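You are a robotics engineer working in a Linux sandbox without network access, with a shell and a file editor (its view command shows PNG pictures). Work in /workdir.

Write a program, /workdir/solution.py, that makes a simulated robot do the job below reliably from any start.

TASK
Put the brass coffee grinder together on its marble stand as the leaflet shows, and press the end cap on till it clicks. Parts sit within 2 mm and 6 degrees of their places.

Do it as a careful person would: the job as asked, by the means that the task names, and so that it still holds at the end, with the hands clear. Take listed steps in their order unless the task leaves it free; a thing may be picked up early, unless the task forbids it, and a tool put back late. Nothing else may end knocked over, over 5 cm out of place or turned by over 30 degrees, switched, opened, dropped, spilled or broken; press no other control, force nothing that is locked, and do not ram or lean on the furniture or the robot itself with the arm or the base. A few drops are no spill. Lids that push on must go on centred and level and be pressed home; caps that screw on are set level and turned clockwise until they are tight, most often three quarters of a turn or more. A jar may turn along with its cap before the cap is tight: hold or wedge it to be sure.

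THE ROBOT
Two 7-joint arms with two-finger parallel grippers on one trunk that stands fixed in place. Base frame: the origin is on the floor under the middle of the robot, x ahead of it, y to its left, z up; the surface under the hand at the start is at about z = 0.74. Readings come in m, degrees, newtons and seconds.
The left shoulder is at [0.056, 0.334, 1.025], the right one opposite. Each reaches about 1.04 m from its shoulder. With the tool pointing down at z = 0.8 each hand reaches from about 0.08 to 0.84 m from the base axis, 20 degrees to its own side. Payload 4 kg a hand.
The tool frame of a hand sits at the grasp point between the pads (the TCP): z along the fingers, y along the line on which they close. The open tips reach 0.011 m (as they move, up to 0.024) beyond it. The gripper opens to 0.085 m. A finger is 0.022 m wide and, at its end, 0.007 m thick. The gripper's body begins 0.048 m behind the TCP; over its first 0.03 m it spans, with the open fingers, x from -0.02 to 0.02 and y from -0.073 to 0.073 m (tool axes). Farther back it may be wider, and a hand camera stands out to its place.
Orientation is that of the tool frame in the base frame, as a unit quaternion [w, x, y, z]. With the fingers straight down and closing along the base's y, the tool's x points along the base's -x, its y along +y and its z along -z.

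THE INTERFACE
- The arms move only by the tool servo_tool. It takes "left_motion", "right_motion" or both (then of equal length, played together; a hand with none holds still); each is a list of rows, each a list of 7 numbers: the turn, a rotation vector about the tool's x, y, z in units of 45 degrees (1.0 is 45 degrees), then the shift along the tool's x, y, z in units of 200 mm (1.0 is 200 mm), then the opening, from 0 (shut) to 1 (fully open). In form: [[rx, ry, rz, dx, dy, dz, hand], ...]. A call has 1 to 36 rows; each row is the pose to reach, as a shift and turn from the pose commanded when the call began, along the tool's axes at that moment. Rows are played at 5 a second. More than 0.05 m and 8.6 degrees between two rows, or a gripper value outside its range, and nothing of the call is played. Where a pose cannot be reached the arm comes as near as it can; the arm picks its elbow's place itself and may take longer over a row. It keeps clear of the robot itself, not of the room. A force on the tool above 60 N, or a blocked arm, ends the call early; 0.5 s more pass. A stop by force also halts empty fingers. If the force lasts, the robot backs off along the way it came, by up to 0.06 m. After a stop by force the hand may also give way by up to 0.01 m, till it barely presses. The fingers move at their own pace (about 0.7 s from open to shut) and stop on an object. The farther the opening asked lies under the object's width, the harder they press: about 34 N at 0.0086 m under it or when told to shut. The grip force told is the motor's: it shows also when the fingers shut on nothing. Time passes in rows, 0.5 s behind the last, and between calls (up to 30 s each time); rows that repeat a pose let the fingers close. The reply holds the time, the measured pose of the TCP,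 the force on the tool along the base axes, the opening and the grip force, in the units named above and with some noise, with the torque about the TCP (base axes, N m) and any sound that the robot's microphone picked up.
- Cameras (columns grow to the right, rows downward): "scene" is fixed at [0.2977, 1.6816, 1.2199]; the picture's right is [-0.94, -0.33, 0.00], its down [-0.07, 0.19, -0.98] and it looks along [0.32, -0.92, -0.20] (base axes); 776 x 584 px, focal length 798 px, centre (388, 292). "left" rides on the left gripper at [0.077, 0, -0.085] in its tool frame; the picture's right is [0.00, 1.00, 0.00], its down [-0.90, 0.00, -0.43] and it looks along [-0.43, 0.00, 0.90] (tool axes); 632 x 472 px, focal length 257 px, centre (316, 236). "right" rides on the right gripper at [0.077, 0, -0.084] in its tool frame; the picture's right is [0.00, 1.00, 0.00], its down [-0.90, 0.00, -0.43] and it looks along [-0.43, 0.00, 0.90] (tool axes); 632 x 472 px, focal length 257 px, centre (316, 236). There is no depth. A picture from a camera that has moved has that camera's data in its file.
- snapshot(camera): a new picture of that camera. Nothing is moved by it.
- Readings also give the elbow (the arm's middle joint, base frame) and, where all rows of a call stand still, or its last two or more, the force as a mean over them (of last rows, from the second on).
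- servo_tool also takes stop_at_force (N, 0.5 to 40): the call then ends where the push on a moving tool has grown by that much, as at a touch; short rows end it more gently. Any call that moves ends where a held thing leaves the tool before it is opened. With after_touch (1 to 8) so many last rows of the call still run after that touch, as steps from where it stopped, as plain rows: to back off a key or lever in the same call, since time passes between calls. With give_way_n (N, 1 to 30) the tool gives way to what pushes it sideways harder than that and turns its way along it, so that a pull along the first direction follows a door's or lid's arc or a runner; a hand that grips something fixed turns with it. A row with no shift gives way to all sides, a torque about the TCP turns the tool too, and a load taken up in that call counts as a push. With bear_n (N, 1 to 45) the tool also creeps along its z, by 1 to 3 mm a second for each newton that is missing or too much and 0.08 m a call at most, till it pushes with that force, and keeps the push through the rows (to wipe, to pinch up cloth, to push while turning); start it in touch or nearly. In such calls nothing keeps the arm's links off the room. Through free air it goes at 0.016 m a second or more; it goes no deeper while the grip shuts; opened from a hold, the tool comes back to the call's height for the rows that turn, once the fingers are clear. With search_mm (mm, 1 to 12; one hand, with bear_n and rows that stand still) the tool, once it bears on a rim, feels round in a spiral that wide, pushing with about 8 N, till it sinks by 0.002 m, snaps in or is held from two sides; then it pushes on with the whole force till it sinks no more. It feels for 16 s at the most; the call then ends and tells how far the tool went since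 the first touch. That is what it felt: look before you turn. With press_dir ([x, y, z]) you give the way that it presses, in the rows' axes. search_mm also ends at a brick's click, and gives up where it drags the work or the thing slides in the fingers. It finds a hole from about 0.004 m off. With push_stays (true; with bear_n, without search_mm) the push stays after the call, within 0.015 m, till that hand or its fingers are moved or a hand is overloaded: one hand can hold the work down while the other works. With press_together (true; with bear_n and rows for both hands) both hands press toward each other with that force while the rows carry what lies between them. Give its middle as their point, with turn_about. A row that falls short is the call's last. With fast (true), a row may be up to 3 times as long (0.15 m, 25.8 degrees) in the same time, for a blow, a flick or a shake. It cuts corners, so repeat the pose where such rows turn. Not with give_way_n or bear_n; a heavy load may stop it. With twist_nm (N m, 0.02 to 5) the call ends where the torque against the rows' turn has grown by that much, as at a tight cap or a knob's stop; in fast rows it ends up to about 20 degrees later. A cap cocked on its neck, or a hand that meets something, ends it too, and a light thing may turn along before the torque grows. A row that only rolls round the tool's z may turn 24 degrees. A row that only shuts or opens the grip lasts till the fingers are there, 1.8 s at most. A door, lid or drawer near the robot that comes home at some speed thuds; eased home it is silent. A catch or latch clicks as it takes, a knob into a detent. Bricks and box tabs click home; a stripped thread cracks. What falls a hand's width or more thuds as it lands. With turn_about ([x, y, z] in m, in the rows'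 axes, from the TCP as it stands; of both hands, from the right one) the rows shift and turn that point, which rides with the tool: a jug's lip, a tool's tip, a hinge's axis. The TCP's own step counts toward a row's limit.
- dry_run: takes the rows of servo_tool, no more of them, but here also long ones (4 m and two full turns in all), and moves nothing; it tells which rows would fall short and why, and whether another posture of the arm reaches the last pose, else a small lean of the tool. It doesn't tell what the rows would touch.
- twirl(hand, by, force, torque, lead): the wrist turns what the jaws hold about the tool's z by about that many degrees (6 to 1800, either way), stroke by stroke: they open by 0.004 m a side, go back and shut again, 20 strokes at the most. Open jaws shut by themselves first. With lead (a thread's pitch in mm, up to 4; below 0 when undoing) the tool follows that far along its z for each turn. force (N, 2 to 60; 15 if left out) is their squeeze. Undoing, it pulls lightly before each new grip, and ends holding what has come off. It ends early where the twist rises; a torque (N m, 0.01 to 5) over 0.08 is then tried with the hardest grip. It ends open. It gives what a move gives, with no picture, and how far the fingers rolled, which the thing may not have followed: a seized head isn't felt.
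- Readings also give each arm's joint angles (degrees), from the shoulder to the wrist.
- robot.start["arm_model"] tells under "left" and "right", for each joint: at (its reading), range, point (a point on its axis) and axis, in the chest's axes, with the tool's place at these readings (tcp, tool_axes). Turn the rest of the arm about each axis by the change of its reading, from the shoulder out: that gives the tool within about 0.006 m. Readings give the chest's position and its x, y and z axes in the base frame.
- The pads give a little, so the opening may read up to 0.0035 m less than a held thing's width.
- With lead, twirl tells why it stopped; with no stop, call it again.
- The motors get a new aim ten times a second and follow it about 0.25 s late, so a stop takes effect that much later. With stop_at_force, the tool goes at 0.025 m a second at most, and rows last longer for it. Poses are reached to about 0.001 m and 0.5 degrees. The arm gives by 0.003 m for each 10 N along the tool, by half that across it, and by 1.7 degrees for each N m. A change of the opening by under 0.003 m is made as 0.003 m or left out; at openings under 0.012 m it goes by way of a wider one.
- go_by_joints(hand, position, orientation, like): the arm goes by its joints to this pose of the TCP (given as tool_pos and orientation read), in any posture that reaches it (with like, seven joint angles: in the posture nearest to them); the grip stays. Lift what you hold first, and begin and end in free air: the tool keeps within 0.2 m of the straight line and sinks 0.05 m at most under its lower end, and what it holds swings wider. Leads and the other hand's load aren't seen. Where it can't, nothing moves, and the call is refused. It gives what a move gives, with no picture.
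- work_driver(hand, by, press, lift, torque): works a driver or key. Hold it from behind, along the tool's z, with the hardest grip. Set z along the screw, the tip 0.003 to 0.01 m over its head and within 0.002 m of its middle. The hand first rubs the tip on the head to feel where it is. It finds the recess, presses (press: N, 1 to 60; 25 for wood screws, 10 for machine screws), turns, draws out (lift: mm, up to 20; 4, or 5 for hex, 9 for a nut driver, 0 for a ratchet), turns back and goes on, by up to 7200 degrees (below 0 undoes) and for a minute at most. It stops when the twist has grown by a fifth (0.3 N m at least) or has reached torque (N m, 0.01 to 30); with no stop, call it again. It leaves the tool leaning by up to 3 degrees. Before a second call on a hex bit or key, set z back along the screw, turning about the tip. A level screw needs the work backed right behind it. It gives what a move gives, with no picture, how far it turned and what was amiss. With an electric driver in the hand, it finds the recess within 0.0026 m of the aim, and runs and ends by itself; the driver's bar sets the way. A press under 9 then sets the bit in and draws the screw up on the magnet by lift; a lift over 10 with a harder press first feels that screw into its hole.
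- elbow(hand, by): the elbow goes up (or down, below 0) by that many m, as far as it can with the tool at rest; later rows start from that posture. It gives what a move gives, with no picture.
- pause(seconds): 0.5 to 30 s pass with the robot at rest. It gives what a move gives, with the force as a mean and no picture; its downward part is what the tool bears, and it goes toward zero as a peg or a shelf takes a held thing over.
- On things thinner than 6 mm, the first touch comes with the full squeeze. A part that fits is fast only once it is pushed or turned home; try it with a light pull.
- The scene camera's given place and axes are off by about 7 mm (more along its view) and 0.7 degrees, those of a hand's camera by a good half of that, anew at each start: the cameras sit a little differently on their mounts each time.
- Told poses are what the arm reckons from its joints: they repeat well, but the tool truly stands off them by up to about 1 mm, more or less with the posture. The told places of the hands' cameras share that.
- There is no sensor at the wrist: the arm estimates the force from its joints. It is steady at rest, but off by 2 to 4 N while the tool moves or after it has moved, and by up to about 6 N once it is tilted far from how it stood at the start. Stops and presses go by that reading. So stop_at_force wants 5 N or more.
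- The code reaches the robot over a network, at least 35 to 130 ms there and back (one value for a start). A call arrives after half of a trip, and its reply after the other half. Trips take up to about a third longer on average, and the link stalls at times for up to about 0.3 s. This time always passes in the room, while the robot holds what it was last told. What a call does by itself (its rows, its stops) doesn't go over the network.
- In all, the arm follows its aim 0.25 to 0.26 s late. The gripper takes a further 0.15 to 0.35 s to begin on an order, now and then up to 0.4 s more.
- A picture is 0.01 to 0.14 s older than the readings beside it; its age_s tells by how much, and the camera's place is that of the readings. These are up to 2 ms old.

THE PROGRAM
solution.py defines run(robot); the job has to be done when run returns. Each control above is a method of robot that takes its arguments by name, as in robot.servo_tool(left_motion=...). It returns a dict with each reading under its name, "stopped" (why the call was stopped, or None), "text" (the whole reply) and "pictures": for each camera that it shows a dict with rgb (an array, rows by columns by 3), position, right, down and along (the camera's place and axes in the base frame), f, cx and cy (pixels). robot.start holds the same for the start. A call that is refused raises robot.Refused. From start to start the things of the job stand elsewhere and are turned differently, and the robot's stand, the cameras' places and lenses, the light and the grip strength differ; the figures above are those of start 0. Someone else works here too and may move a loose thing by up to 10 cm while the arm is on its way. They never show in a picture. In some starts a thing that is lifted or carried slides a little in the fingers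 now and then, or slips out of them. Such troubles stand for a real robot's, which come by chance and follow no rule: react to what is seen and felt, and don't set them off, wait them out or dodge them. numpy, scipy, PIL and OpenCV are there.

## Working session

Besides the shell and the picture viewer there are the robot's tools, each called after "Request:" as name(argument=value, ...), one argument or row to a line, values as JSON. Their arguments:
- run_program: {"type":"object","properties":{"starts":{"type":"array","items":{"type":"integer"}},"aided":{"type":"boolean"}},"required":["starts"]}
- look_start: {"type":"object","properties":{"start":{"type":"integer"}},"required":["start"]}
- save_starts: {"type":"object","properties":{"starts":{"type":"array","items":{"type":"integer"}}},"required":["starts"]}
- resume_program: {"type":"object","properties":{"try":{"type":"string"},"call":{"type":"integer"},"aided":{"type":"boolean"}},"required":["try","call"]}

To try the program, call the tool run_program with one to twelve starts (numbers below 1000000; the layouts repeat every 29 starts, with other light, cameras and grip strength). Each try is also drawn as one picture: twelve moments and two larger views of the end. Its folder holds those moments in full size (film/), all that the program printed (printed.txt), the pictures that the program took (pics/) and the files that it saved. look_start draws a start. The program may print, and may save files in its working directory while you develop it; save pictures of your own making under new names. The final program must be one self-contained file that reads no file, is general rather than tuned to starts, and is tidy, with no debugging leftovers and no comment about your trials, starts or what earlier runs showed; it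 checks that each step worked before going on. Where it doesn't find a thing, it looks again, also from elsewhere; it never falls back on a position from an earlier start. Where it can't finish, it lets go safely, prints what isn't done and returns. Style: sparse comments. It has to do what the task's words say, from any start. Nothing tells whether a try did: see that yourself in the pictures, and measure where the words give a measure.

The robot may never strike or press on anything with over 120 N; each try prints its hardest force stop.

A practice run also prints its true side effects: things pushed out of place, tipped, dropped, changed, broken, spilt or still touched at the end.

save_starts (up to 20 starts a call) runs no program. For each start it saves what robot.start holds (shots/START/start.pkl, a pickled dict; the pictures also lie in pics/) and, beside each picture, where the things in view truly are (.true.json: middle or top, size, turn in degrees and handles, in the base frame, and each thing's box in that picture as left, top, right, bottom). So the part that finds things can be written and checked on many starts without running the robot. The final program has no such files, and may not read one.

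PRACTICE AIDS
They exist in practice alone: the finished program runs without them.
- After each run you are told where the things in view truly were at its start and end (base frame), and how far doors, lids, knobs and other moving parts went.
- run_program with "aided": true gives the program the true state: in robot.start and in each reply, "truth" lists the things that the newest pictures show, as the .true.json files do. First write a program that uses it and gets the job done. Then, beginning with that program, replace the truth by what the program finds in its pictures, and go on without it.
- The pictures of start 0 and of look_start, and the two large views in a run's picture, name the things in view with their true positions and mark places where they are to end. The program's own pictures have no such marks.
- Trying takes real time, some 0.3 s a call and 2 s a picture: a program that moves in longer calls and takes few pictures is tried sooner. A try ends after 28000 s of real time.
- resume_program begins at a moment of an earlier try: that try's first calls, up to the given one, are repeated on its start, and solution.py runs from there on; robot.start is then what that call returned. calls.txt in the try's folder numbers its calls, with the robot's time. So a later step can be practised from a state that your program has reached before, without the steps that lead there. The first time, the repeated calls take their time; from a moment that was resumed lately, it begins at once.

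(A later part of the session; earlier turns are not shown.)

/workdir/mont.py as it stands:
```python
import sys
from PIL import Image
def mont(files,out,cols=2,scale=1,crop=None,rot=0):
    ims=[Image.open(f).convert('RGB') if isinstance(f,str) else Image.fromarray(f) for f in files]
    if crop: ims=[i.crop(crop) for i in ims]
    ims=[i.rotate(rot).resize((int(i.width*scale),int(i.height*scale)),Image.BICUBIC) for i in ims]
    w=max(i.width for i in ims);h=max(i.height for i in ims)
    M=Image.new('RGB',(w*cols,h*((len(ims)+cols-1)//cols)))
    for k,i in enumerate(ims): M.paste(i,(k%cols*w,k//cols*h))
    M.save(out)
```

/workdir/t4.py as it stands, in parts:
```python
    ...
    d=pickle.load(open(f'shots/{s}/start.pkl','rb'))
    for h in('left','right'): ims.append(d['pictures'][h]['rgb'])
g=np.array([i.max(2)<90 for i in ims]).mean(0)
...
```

View /tmp/b.png

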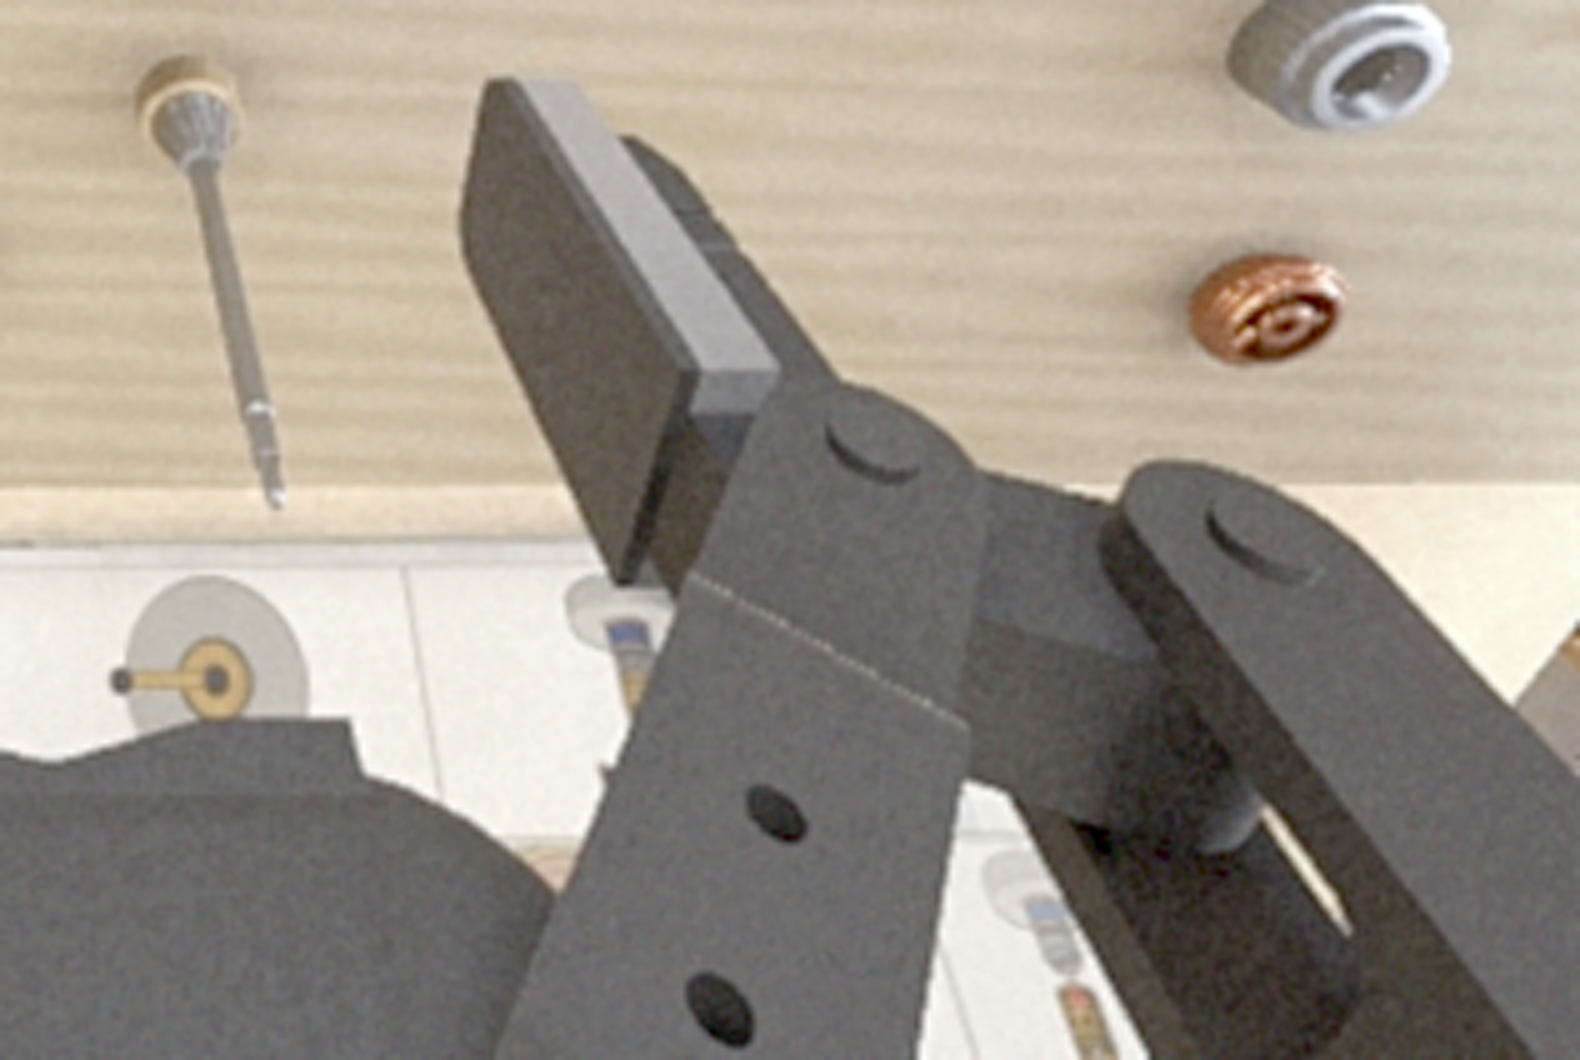

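```bash
mkdir -p /workdir/src; cd /workdir; cat > src/a_geom.py <<'E'
"""Assembles the brass coffee grinder on its marble stand.

Each hand camera is calibrated on its own fingers. Parts are found by colour and measured by
fitting their outlines; one hand sets a part while both cameras compare it with its seat.
"""
import itertools

import cv2
import numpy as np
from scipy.spatial.transform import Rotation

MM = 0.001
EX, EY, EZ = np.eye(3)
TOOL_DOWN = np.diag([-1.0, 1.0, -1.0])


class Trouble(Exception):
    """A step did not work."""


def unit(v):
    return v / (np.linalg.norm(v, axis=-1, keepdims=True) + 1e-12)


def turn(rotvec):
    return Rotation.from_rotvec(rotvec).as_matrix()


def rotvec(R):
    return Rotation.from_matrix(R).as_rotvec()


def spin(axis, degrees):
    return turn(np.multiply.outer(np.radians(degrees), axis))


def angle(a, b):
    return float(np.degrees(np.arccos(np.clip(unit(a) @ unit(b), -1, 1))))


def swing(a, b):
    """The shortest turn that takes direction a to direction b."""
    axis = np.cross(a, b)
    return spin(unit(axis) if np.linalg.norm(axis) > 1e-9 else EX, angle(a, b))


def bearing(v):
    return float(np.degrees(np.arctan2(v[1], v[0])))


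def wrap(degrees, period=360):
    return (degrees + period / 2) % period - period / 2


def flat(v):
    return v * [1, 1, 0]


def toward(heading):
    return spin(EZ, heading) @ EX


def leaning(heading, lean):
    """Tool axes with the fingers leaning out toward the heading, the camera behind them."""
    return spin(EZ, heading) @ spin(EY, -lean) @ TOOL_DOWN


class Pose:
    def __init__(self, p=(0, 0, 0), R=np.eye(3)):
        self.p, self.R = np.array(p, float), np.array(R, float)

    def __matmul__(self, other):
        return Pose(self.to_world(other.p), self.R @ other.R)

    def __add__(self, shift):
        return Pose(self.p + shift, self.R)

    def inverse(self):
        return Pose(-self.p @ self.R, self.R.T)

    def to_world(self, points):
        return points @ self.R.T + self.p

    def to_local(self, points):
        return (points - self.p) @ self.R

    def blend(self, other, t):
        return Pose(self.p + t * (other.p - self.p), self.R @ turn(t * rotvec(self.R.T @ other.R)))

    @property
    def axis(self):
        return self.R[:, 2]

    @property
    def tilt(self):
        return angle(self.axis, EZ)


E
cat > src/b_view.py <<'E'
# Pictures and outline fitting

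class View:
    """A picture with its camera's pose and whatever of the hands hides things in it."""

    def __init__(self, picture, camera, hands=()):
        self.rgb = np.ascontiguousarray(picture["rgb"][..., :3])
        self.f = picture["f"]
        self.centre = np.array([picture["cx"], picture["cy"]]) - 0.5
        self.camera, self.hands = camera, list(hands)
        self.log = np.log(cv2.GaussianBlur(self.rgb.astype(np.float32), (0, 0), 0.6) + 12)
        self.fields = {0: self.edge_field()}

    def edge_field(self):
        """Edge direction as a doubled angle, of length one on a clear edge."""
        mix = np.array([[0.35, 0.4, 0.25], [1.2, -1.2, 0], [0.4, 0.6, -1.0]], np.float32)
        channels = self.log @ mix.T
        gx = cv2.Scharr(channels, -1, 1, 0, scale=1 / 32)
        gy = cv2.Scharr(channels, -1, 0, 1, scale=1 / 32)
        xx, yy, xy = (gx * gx).sum(2), (gy * gy).sum(2), (gx * gy).sum(2)
        nearby = cv2.GaussianBlur(cv2.dilate(xx + yy, np.ones((3, 3))), (0, 0), 1.0)
        return np.dstack([xx - yy, 2 * xy]) / (nearby + 0.03 ** 2)[..., None]

    def field(self, blur):
        if blur not in self.fields:
            self.fields[blur] = cv2.GaussianBlur(self.fields[0], (0, 0), blur)
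        return self.fields[blur]

    def project(self, points):
        d = self.camera.to_local(points)
        return d[..., :2] / np.maximum(d[..., 2:], 1e-3) * self.f + self.centre

    def rays(self, uv):
        d = (np.asarray(uv, float) - self.centre) / self.f
        return unit(np.concatenate([d, np.ones_like(d[..., :1])], -1) @ self.camera.R.T)

    def on_level(self, uv, z):
        d = self.rays(uv)
        return self.camera.p + d * ((z - self.camera.p[2]) / np.minimum(d[..., 2:], -1e-3))

    def frames(self, uv, margin=3):
        return ((uv > margin) & (uv < np.array(self.rgb.shape[1::-1]) - margin)).all(-1)

    def edge_strength(self, uv, normals, blur=0):
        e = sample(self.field(blur), uv)
        nx, ny = normals[..., 0], normals[..., 1]
        return e[..., 0] * (nx * nx - ny * ny) + e[..., 1] * (2 * nx * ny)

    def nearest_edges(self, uv, normals, reach):
        """For each point, the offset along its normal to a like edge, and that edge's strength."""
        steps = np.arange(-reach - 0.5, reach + 0.75, 0.5)
        s = self.edge_strength(uv[:, None] + steps[:, None] * normals[:, None], normals[:, None])
        mid = s[:, 1:-1]
        peaks = np.where((mid >= s[:, :-2]) & (mid >= s[:, 2:]), mid, 0)
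        k = (peaks * np.exp(-(steps[1:-1] / reach) ** 2)).argmax(1)
        i = np.arange(len(uv))
        before, after = s[i, k], s[i, k + 2]
        vertex = 0.25 * (before - after) / np.minimum(before + after - 2 * mid[i, k], -1e-6)
        return steps[k + 1] + np.clip(vertex, -0.25, 0.25), np.clip(peaks[i, k], 0, 1)


def sample(image, uv):
    grid = np.ascontiguousarray(uv.reshape(-1, uv.shape[-2], 2), np.float32)
    out = cv2.remap(image, grid, None, cv2.INTER_LINEAR)
    return out.reshape(uv.shape[:-1] + image.shape[2:])


def normals_of(uv, uv_ahead):
    return unit(uv_ahead - uv)[..., ::-1] * [1, -1]


def robust_step(J, offsets, weights, scale, pull):
    """One least-squares step in units of the prior's spread; pull is the way back to the prior."""
    step = np.zeros(J.shape[1])
    for k in (2.0, 1.4, 1.0):
        w = weights / (1 + ((offsets - J @ step) / (k * scale)) ** 2)
        w = w / (4 * scale) ** 2
        H = (J.T * w) @ J + np.eye(len(step))
        step = np.linalg.solve(H, (J.T * w) @ offsets + pull)
    return step


E
cat > dev.py <<'E'
import pickle,glob,json,time,sys
for f in sorted(glob.glob('/workdir/src/[a-f]_*.py')): exec(compile(open(f).read(),f,'exec'))
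from mont import mont
np.set_printoptions(precision=2,suppress=True,linewidth=170)
def start(s): return pickle.load(open(f'/workdir/shots/{s}/start.pkl','rb'))
def quatR(q): return Rotation.from_quat([q[1],q[2],q[3],q[0]]).as_matrix()
E
cat > learn_grip.py <<'E'
from dev import *
from scipy.optimize import least_squares
M0=Pose([0.0768,0,-0.0845],np.array([[0,1,0],[-0.903,0,-0.43],[-0.43,0,0.903]]).T); M0.R=Rotation.from_matrix(M0.R).as_matrix()
pics=[start(s)['pictures'][h] for s in range(40) for h in('left','right')]
V=[View(p,M0) for p in pics]
def cam(x): return Pose(M0.p+x[:3]*MM, M0.R@turn(np.radians(x[3:])))
def pr(x,P): 
    d=cam(x).to_local(P*MM); return d[...,:2]/d[...,2:]*257+[315.5,235.5]
px=lambda a:(np.array(a,float)+0.5)/5-0.5+[316,260]
segs={'A':((468,265),(612,580),0,-11),'B':((485,95),(463,195),1,42.5),'C':((496,79),(568,81),0,10),'D':((582,94),(770,358),0,11),'E':((524,91),(690,357),0,11),'F':((705,371),(770,371),0,11),
'G':((672,620),(565,870),0,19.5),'H':((962,790),(922,1040),0,19.5),'I':((210,719),(340,719),2,-48),'J':((75,760),(185,723),2,-48),'K':((1375,565),(1560,760),0,13.5)}
known={'A':[[-11,42.5,0],[-11,42.5,-20]],'B':[[-5,42.5,11],[5,42.5,11]],'D':[[11,49.7,0],[11,49.7,-20]],'E':[[11,43.8,0],[11,43.8,-20]],'F':[[11,44,-26.5],[11,49,-26.5]]}
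def res(x):
    r=[]
    for k,P in known.items():
        uv=pr(x,np.array(P,float)); n=normals_of(uv[0],uv[1]); r+=list((px(segs[k][:2])-uv[0])@n/0.3)
    c=pr(x,np.array([[12,0,-48.]]))[0]; r.append((c[0]-px([58,765])[0])/0.3)
    return np.r_[r,x[:3]/4,x[3:]/0.3]
x7=least_squares(res,np.zeros(6)).x; print(x7,res(x7))
S=[]
v=View(pics[7],cam(x7))
for k,(a,b,ax,val) in segs.items():
    d=v.rays(px([a,b])); P=v.camera.p+d*((val*MM-v.camera.p[ax])/d[:,ax:ax+1]); S.append(P/MM); print(k,(P/MM).round(1).tolist())
S=np.array(S)
def pts(S):
    L=np.linalg.norm(S[:,1]-S[:,0],axis=1); 
    t=np.linspace(0,1,10)[None,:,None]; P=(S[:,:1]*(1-t)+S[:,1:]*t).reshape(-1,3); T=np.repeat(unit(S[:,1]-S[:,0]),10,0)
    return np.vstack([P,P*[1,-1,1]]),np.vstack([T,T*[1,-1,1]])
X=np.zeros((80,6)); sig=np.array([4,4,4,.4,.4,.4])
P,T=pts(S)
def fitcam(v,x,P,T,reaches):
    for reach in reaches:
        uv=pr(x,P); n=normals_of(uv,pr(x,P+T*0.1)); o,w=v.nearest_edges(uv,n,reach); w=w*v.frames(uv)
        J=np.stack([((pr(x+np.eye(6)[i]*sig*1e-3,P)-uv)*n).sum(1)*1e3 for i in range(6)],1)
        x=x+sig*robust_step(J,o,w,reach/5,-x/sig)
    return x,uv+o[:,None]*n,n,w,o
g=np.array(list(itertools.product(np.arange(-10,10.1,1.25),np.arange(-10,10.1,1.25),np.arange(-12,12.1,2))))
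for i,v in enumerate(V):
    uv=pr(np.zeros(6),P); n=normals_of(uv,pr(np.zeros(6),P+T*0.1))
    d=M0.to_local((P[None,::2]-g[:,None])*MM); sc=v.edge_strength(d[...,:2]/d[...,2:]*257+[315.5,235.5],n[::2],2).mean(1)
    X[i,:3]=g[sc.argmax()]
for it in range(5):
    P,T=pts(S); obs=[]
    for i,v in enumerate(V):
        X[i],q,n,w,o=fitcam(v,X[i],P,T,(5,3,2,2) if it==0 else (2,2)); obs.append((q,n,w,o))
    print(it,X.mean(0),X.std(0),np.median(np.abs([o[3] for o in obs])))
    # joint refinement
    N=480+S.size; H=np.zeros((N,N)); b=np.zeros(N)
    for i,(q,n,w,o) in enumerate(obs):
        uv=pr(X[i],P); r=((q-uv)*n).sum(1); ww=w/(1+(r/0.3)**2)/0.6**2
        Jx=np.stack([((pr(X[i]+np.eye(6)[k]*1e-3,P)-uv)*n).sum(1)*1e3 for k in range(6)],1)
        Js=np.stack([((pr(X[i],pts(S+np.eye(S.size)[k].reshape(S.shape)*1e-3)[0])-uv)*n).sum(1)*1e3 for k in range(S.size)],1)
        J=np.hstack([Jx,Js]); idx=np.r_[6*i:6*i+6,480:N]
        H[np.ix_(idx,idx)]+=(J.T*ww)@J; b[idx]+=(J.T*ww)@r
    pw=np.tile(1/sig**2,80); H[np.arange(480),np.arange(480)]+=pw; b[:480]-=pw*X.ravel()
    H[np.arange(480,N),np.arange(480,N)]+=0.3
    def tie(si,ax,val,w):
        for e in (0,1):
            j=480+si*6+e*3+ax; H[j,j]+=w; b[j]+=w*(val-S[si,e,ax])
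    tie(0,0,-11,400);tie(0,1,42.5,400);tie(1,1,42.5,400);tie(1,2,11,400);tie(3,0,11,400);tie(4,0,11,400);tie(5,0,11,400)
    d=np.linalg.solve(H,b); X+=d[:480].reshape(80,6); S=S+d[480:].reshape(S.shape)
for k,s in zip(segs,S): print(k,s.round(2).tolist())
print(X[:12]); print([round(float(o[2].mean()),2) for o in obs])
pickle.dump((S,X),open('grip.pkl','wb'))
E
time python3 learn_grip.py
```

```text
[ 1.94 -2.27 -6.65  0.08 -0.58  0.27] [ 1.93  1.88 -1.1   1.28 -3.62 -2.23  1.65  1.84 -0.01 -0.04  0.93  0.48 -0.57 -1.66  0.27 -1.92  0.89]
A [[-11.0, 42.8, 8.1], [-11.0, 42.7, -25.9]]
B [[7.6, 42.5, 10.6], [-5.0, 42.5, 11.4]]
C [[10.0, 42.8, 9.7], [10.0, 49.4, 9.4]]
D [[11.0, 49.1, 5.8], [11.0, 49.4, -25.4]]
E [[11.0, 44.1, 6.3], [11.0, 44.0, -25.3]]
F [[11.0, 44.4, -26.5], [11.0, 48.8, -26.5]]
G [[19.5, 29.4, -50.2], [19.5, 20.1, -60.9]]
H [[19.5, 38.3, -57.8], [19.5, 31.1, -66.5]]
I [[8.2, 8.1, -48.0], [8.3, 15.1, -48.0]]
J [[4.6, 0.9, -48.0], [7.9, 6.8, -48.0]]
K [[13.5, 72.8, -42.8], [13.5, 71.8, -53.0]]
0 [ 0.4  -0.29 -0.43  0.03  0.    0.07] [3.09 2.76 4.16 0.17 0.11 0.16] 0.6545660156981523
1 [-0.38 -0.25  0.47  0.   -0.02  0.07] [3.   2.61 4.05 0.14 0.18 0.22] 0.33857971077081894
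2 [-0.49 -0.22  0.7  -0.03 -0.03  0.08] [2.95 2.57 4.02 0.16 0.21 0.22] 0.2313242801681959
3 [-0.56 -0.22  0.77 -0.02 -0.03  0.08] [2.94 2.6  4.01 0.17 0.21 0.22] 0.1930372627278206
4 [-0.62 -0.23  0.79 -0.01 -0.03  0.08] [2.93 2.62 4.01 0.18 0.21 0.22] 0.18049743483170544
A [[-10.98, 42.52, 7.82], [-11.0, 42.49, -25.63]]
B [[6.58, 42.52, 10.99], [-4.57, 42.5, 11.0]]
C [[9.51, 42.86, 9.04], [9.55, 49.42, 9.2]]
D [[11.0, 48.64, 5.8], [11.0, 48.84, -25.26]]
E [[11.0, 43.52, 6.32], [11.0, 43.57, -25.27]]
F [[11.0, 44.5, -26.46], [11.0, 48.84, -26.54]]
G [[16.57, 28.64, -49.52], [17.13, 19.38, -60.32]]
H [[17.31, 37.52, -57.02], [17.2, 30.24, -65.59]]
I [[10.06, 7.96, -48.25], [10.17, 14.86, -48.29]]
J [[10.31, -1.08, -50.72], [10.08, 5.95, -48.77]]
K [[11.8, 72.99, -42.71], [11.87, 71.62, -53.09]]
[[-6.71  3.92  2.62 -0.05 -0.09  0.11]
 [ 1.35 -1.31 -2.48 -0.29 -0.1  -0.21]
 [-5.71 -0.05 -0.36  0.16 -0.13  0.09]
 [-3.64 -1.14  5.72 -0.08 -0.2   0.14]
 [ 0.53 -1.8  -5.62 -0.32 -0.23  0.11]
 [-6.21  1.2   8.18 -0.03 -0.26 -0.3 ]
 [ 2.56 -5.09  0.59  0.28 -0.11  0.37]
 [-0.54 -2.28 -3.98 -0.05 -0.06  0.12]
 [-2.74  0.78  6.44  0.22  0.06  0.62]
 [-5.35  3.02  2.24  0.37 -0.29 -0.05]
 [ 1.64  1.57 -2.81  0.29 -0.19  0.15]
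 [ 2.09  3.93 -4.49 -0.1  -0.03  0.21]]
[0.69, 0.75, 0.77, 0.63, 0.8, 0.6, 0.68, 0.77, 0.59, 0.68, 0.79, 0.76, 0.77, 0.74, 0.79, 0.7, 0.67, 0.79, 0.65, 0.7, 0.81, 0.74, 0.78, 0.66, 0.55, 0.55, 0.76, 0.62, 0.65, 0.73, 0.75, 0.69, 0.69, 0.71, 0.7, 0.75, 0.75, 0.55, 0.6, 0.79, 0.64, 0.69, 0.69, 0.76, 0.78, 0.76, 0.75, 0.67, 0.66, 0.63, 0.7, 0.64, 0.71, 0.59, 0.8, 0.62, 0.73, 0.72, 0.72, 0.68, 0.67, 0.77, 0.69, 0.69, 0.64, 0.68, 0.77, 0.73, 0.77, 0.69, 0.72, 0.82, 0.65, 0.74, 0.67, 0.72, 0.71, 0.81, 0.72, 0.68]
real	0m6.437s
user	0m7.803s
sys	0m0.925s
```

```bash
cd /workdir; python3 - <<'E'
s=open('src/b_view.py').read()
s=s.replace("""        self.log = np.log(cv2.GaussianBlur(self.rgb.astype(np.float32), (0, 0), 0.6) + 12)
""","""        self.smooth = cv2.GaussianBlur(self.rgb.astype(np.float32), (0, 0), 0.6)
""")
s=s.replace("""        channels = self.log @ mix.T
        gx = cv2.Scharr(channels, -1, 1, 0, scale=1 / 32)
        gy = cv2.Scharr(channels, -1, 0, 1, scale=1 / 32)
""","""        level = cv2.GaussianBlur(self.smooth, (0, 0), 4) + 12
        gx = cv2.Scharr(self.smooth, -1, 1, 0, scale=1 / 32) / level @ mix.T
        gy = cv2.Scharr(self.smooth, -1, 0, 1, scale=1 / 32) / level @ mix.T
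""")
open('src/b_view.py','w').write(s)
s=open('learn_grip.py').read()
s=s.replace("for it in range(5)","for it in range(9)")
s+='''
ims=[]
for i in (0,5,24,25,37,26):
    im=cv2.resize((255*(V[i].rgb[250:]/255)**0.6).astype(np.uint8),None,fx=2.5,fy=2.5,interpolation=cv2.INTER_CUBIC)
    for u in pr(X[i],pts(S)[0]): cv2.circle(im,tuple(np.round((u-[0,250]+0.5)*2.5-0.5).astype(int)),1,(0,255,0),-1)
    ims.append(im)
mont(ims[:3],'/tmp/a.png',1)
f=V[25].fields[0]; cv2.imwrite('/tmp/b.png',cv2.resize(np.hstack([V[25].rgb[...,::-1],np.dstack([np.hypot(f[...,0],f[...,1]).clip(0,1)*255]*3).astype(np.uint8)]),None,fx=1.25,fy=1.25))
'''
open('learn_grip.py','w').write(s)
E
python3 learn_grip.py | tail -34
```

```text
K [[13.5, 72.8, -42.8], [13.5, 71.8, -53.0]]
0 [ 0.41 -0.28 -0.47  0.02 -0.    0.07] [3.07 2.72 4.16 0.17 0.12 0.16] 0.6294740739308802
1 [-0.33 -0.24  0.39  0.01 -0.02  0.08] [2.98 2.59 4.05 0.15 0.19 0.22] 0.301509268366425
2 [-0.4  -0.22  0.61 -0.02 -0.03  0.08] [2.95 2.58 4.03 0.17 0.21 0.23] 0.18660520060621966
3 [-0.45 -0.23  0.66 -0.02 -0.03  0.08] [2.93 2.62 4.02 0.18 0.22 0.22] 0.15890360620908234
4 [-0.49 -0.23  0.67 -0.01 -0.03  0.08] [2.94 2.63 4.02 0.18 0.21 0.22] 0.15207138662522973
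5 [-0.5  -0.24  0.67 -0.   -0.03  0.08] [2.94 2.64 4.02 0.18 0.21 0.22] 0.1526365099234309
6 [-0.5  -0.24  0.68 -0.   -0.03  0.08] [2.95 2.64 4.02 0.18 0.21 0.22] 0.15208113218875335
7 [-0.5  -0.24  0.67 -0.   -0.03  0.08] [2.95 2.64 4.02 0.18 0.21 0.22] 0.15255397286399447
8 [-0.5  -0.24  0.67 -0.   -0.03  0.08] [2.95 2.64 4.01 0.18 0.21 0.22] 0.15372053518122492
A [[-10.98, 42.52, 7.56], [-11.0, 42.49, -25.49]]
B [[6.66, 42.51, 10.99], [-4.65, 42.5, 11.0]]
C [[9.47, 42.83, 9.25], [9.72, 49.45, 9.03]]
D [[11.0, 48.75, 5.84], [11.0, 48.88, -25.19]]
E [[11.0, 43.68, 6.27], [11.0, 43.71, -25.3]]
F [[11.0, 44.68, -26.45], [11.0, 48.94, -26.51]]
G [[16.66, 28.71, -49.53], [17.2, 19.45, -60.34]]
H [[17.05, 37.7, -57.06], [16.96, 30.33, -65.72]]
I [[10.11, 8.02, -48.29], [10.19, 14.97, -48.32]]
J [[10.36, -1.12, -50.77], [10.13, 5.81, -48.84]]
K [[11.84, 73.19, -42.65], [11.91, 71.8, -53.08]]
[[-6.63  3.96  2.49 -0.04 -0.11  0.12]
 [ 1.47 -1.31 -2.66 -0.28 -0.09 -0.2 ]
 [-5.59 -0.05 -0.47  0.16 -0.13  0.09]
 [-3.5  -1.15  5.63 -0.1  -0.2   0.14]
 [ 0.66 -1.8  -5.76 -0.31 -0.23  0.12]
 [-6.09  1.22  8.04 -0.03 -0.27 -0.3 ]
 [ 2.72 -5.11  0.46  0.28 -0.1   0.38]
 [-0.4  -2.33 -4.1  -0.06 -0.04  0.13]
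 [-2.65  0.78  6.31  0.25  0.06  0.62]
 [-5.24  3.03  2.1   0.39 -0.29 -0.04]
 [ 1.76  1.6  -2.95  0.3  -0.21  0.17]
 [ 2.24  3.95 -4.63 -0.1  -0.02  0.23]]
[0.69, 0.75, 0.76, 0.63, 0.8, 0.6, 0.68, 0.77, 0.59, 0.67, 0.77, 0.75, 0.76, 0.75, 0.78, 0.7, 0.68, 0.79, 0.65, 0.7, 0.8, 0.74, 0.77, 0.66, 0.55, 0.55, 0.77, 0.62, 0.65, 0.72, 0.76, 0.69, 0.69, 0.7, 0.7, 0.75, 0.75, 0.56, 0.61, 0.79, 0.63, 0.68, 0.7, 0.76, 0.78, 0.76, 0.75, 0.67, 0.66, 0.62, 0.69, 0.63, 0.7, 0.59, 0.8, 0.62, 0.73, 0.71, 0.72, 0.68, 0.68, 0.76, 0.68, 0.68, 0.64, 0.68, 0.76, 0.72, 0.77, 0.68, 0.71, 0.82, 0.64, 0.74, 0.67, 0.72, 0.69, 0.8, 0.72, 0.67]
```

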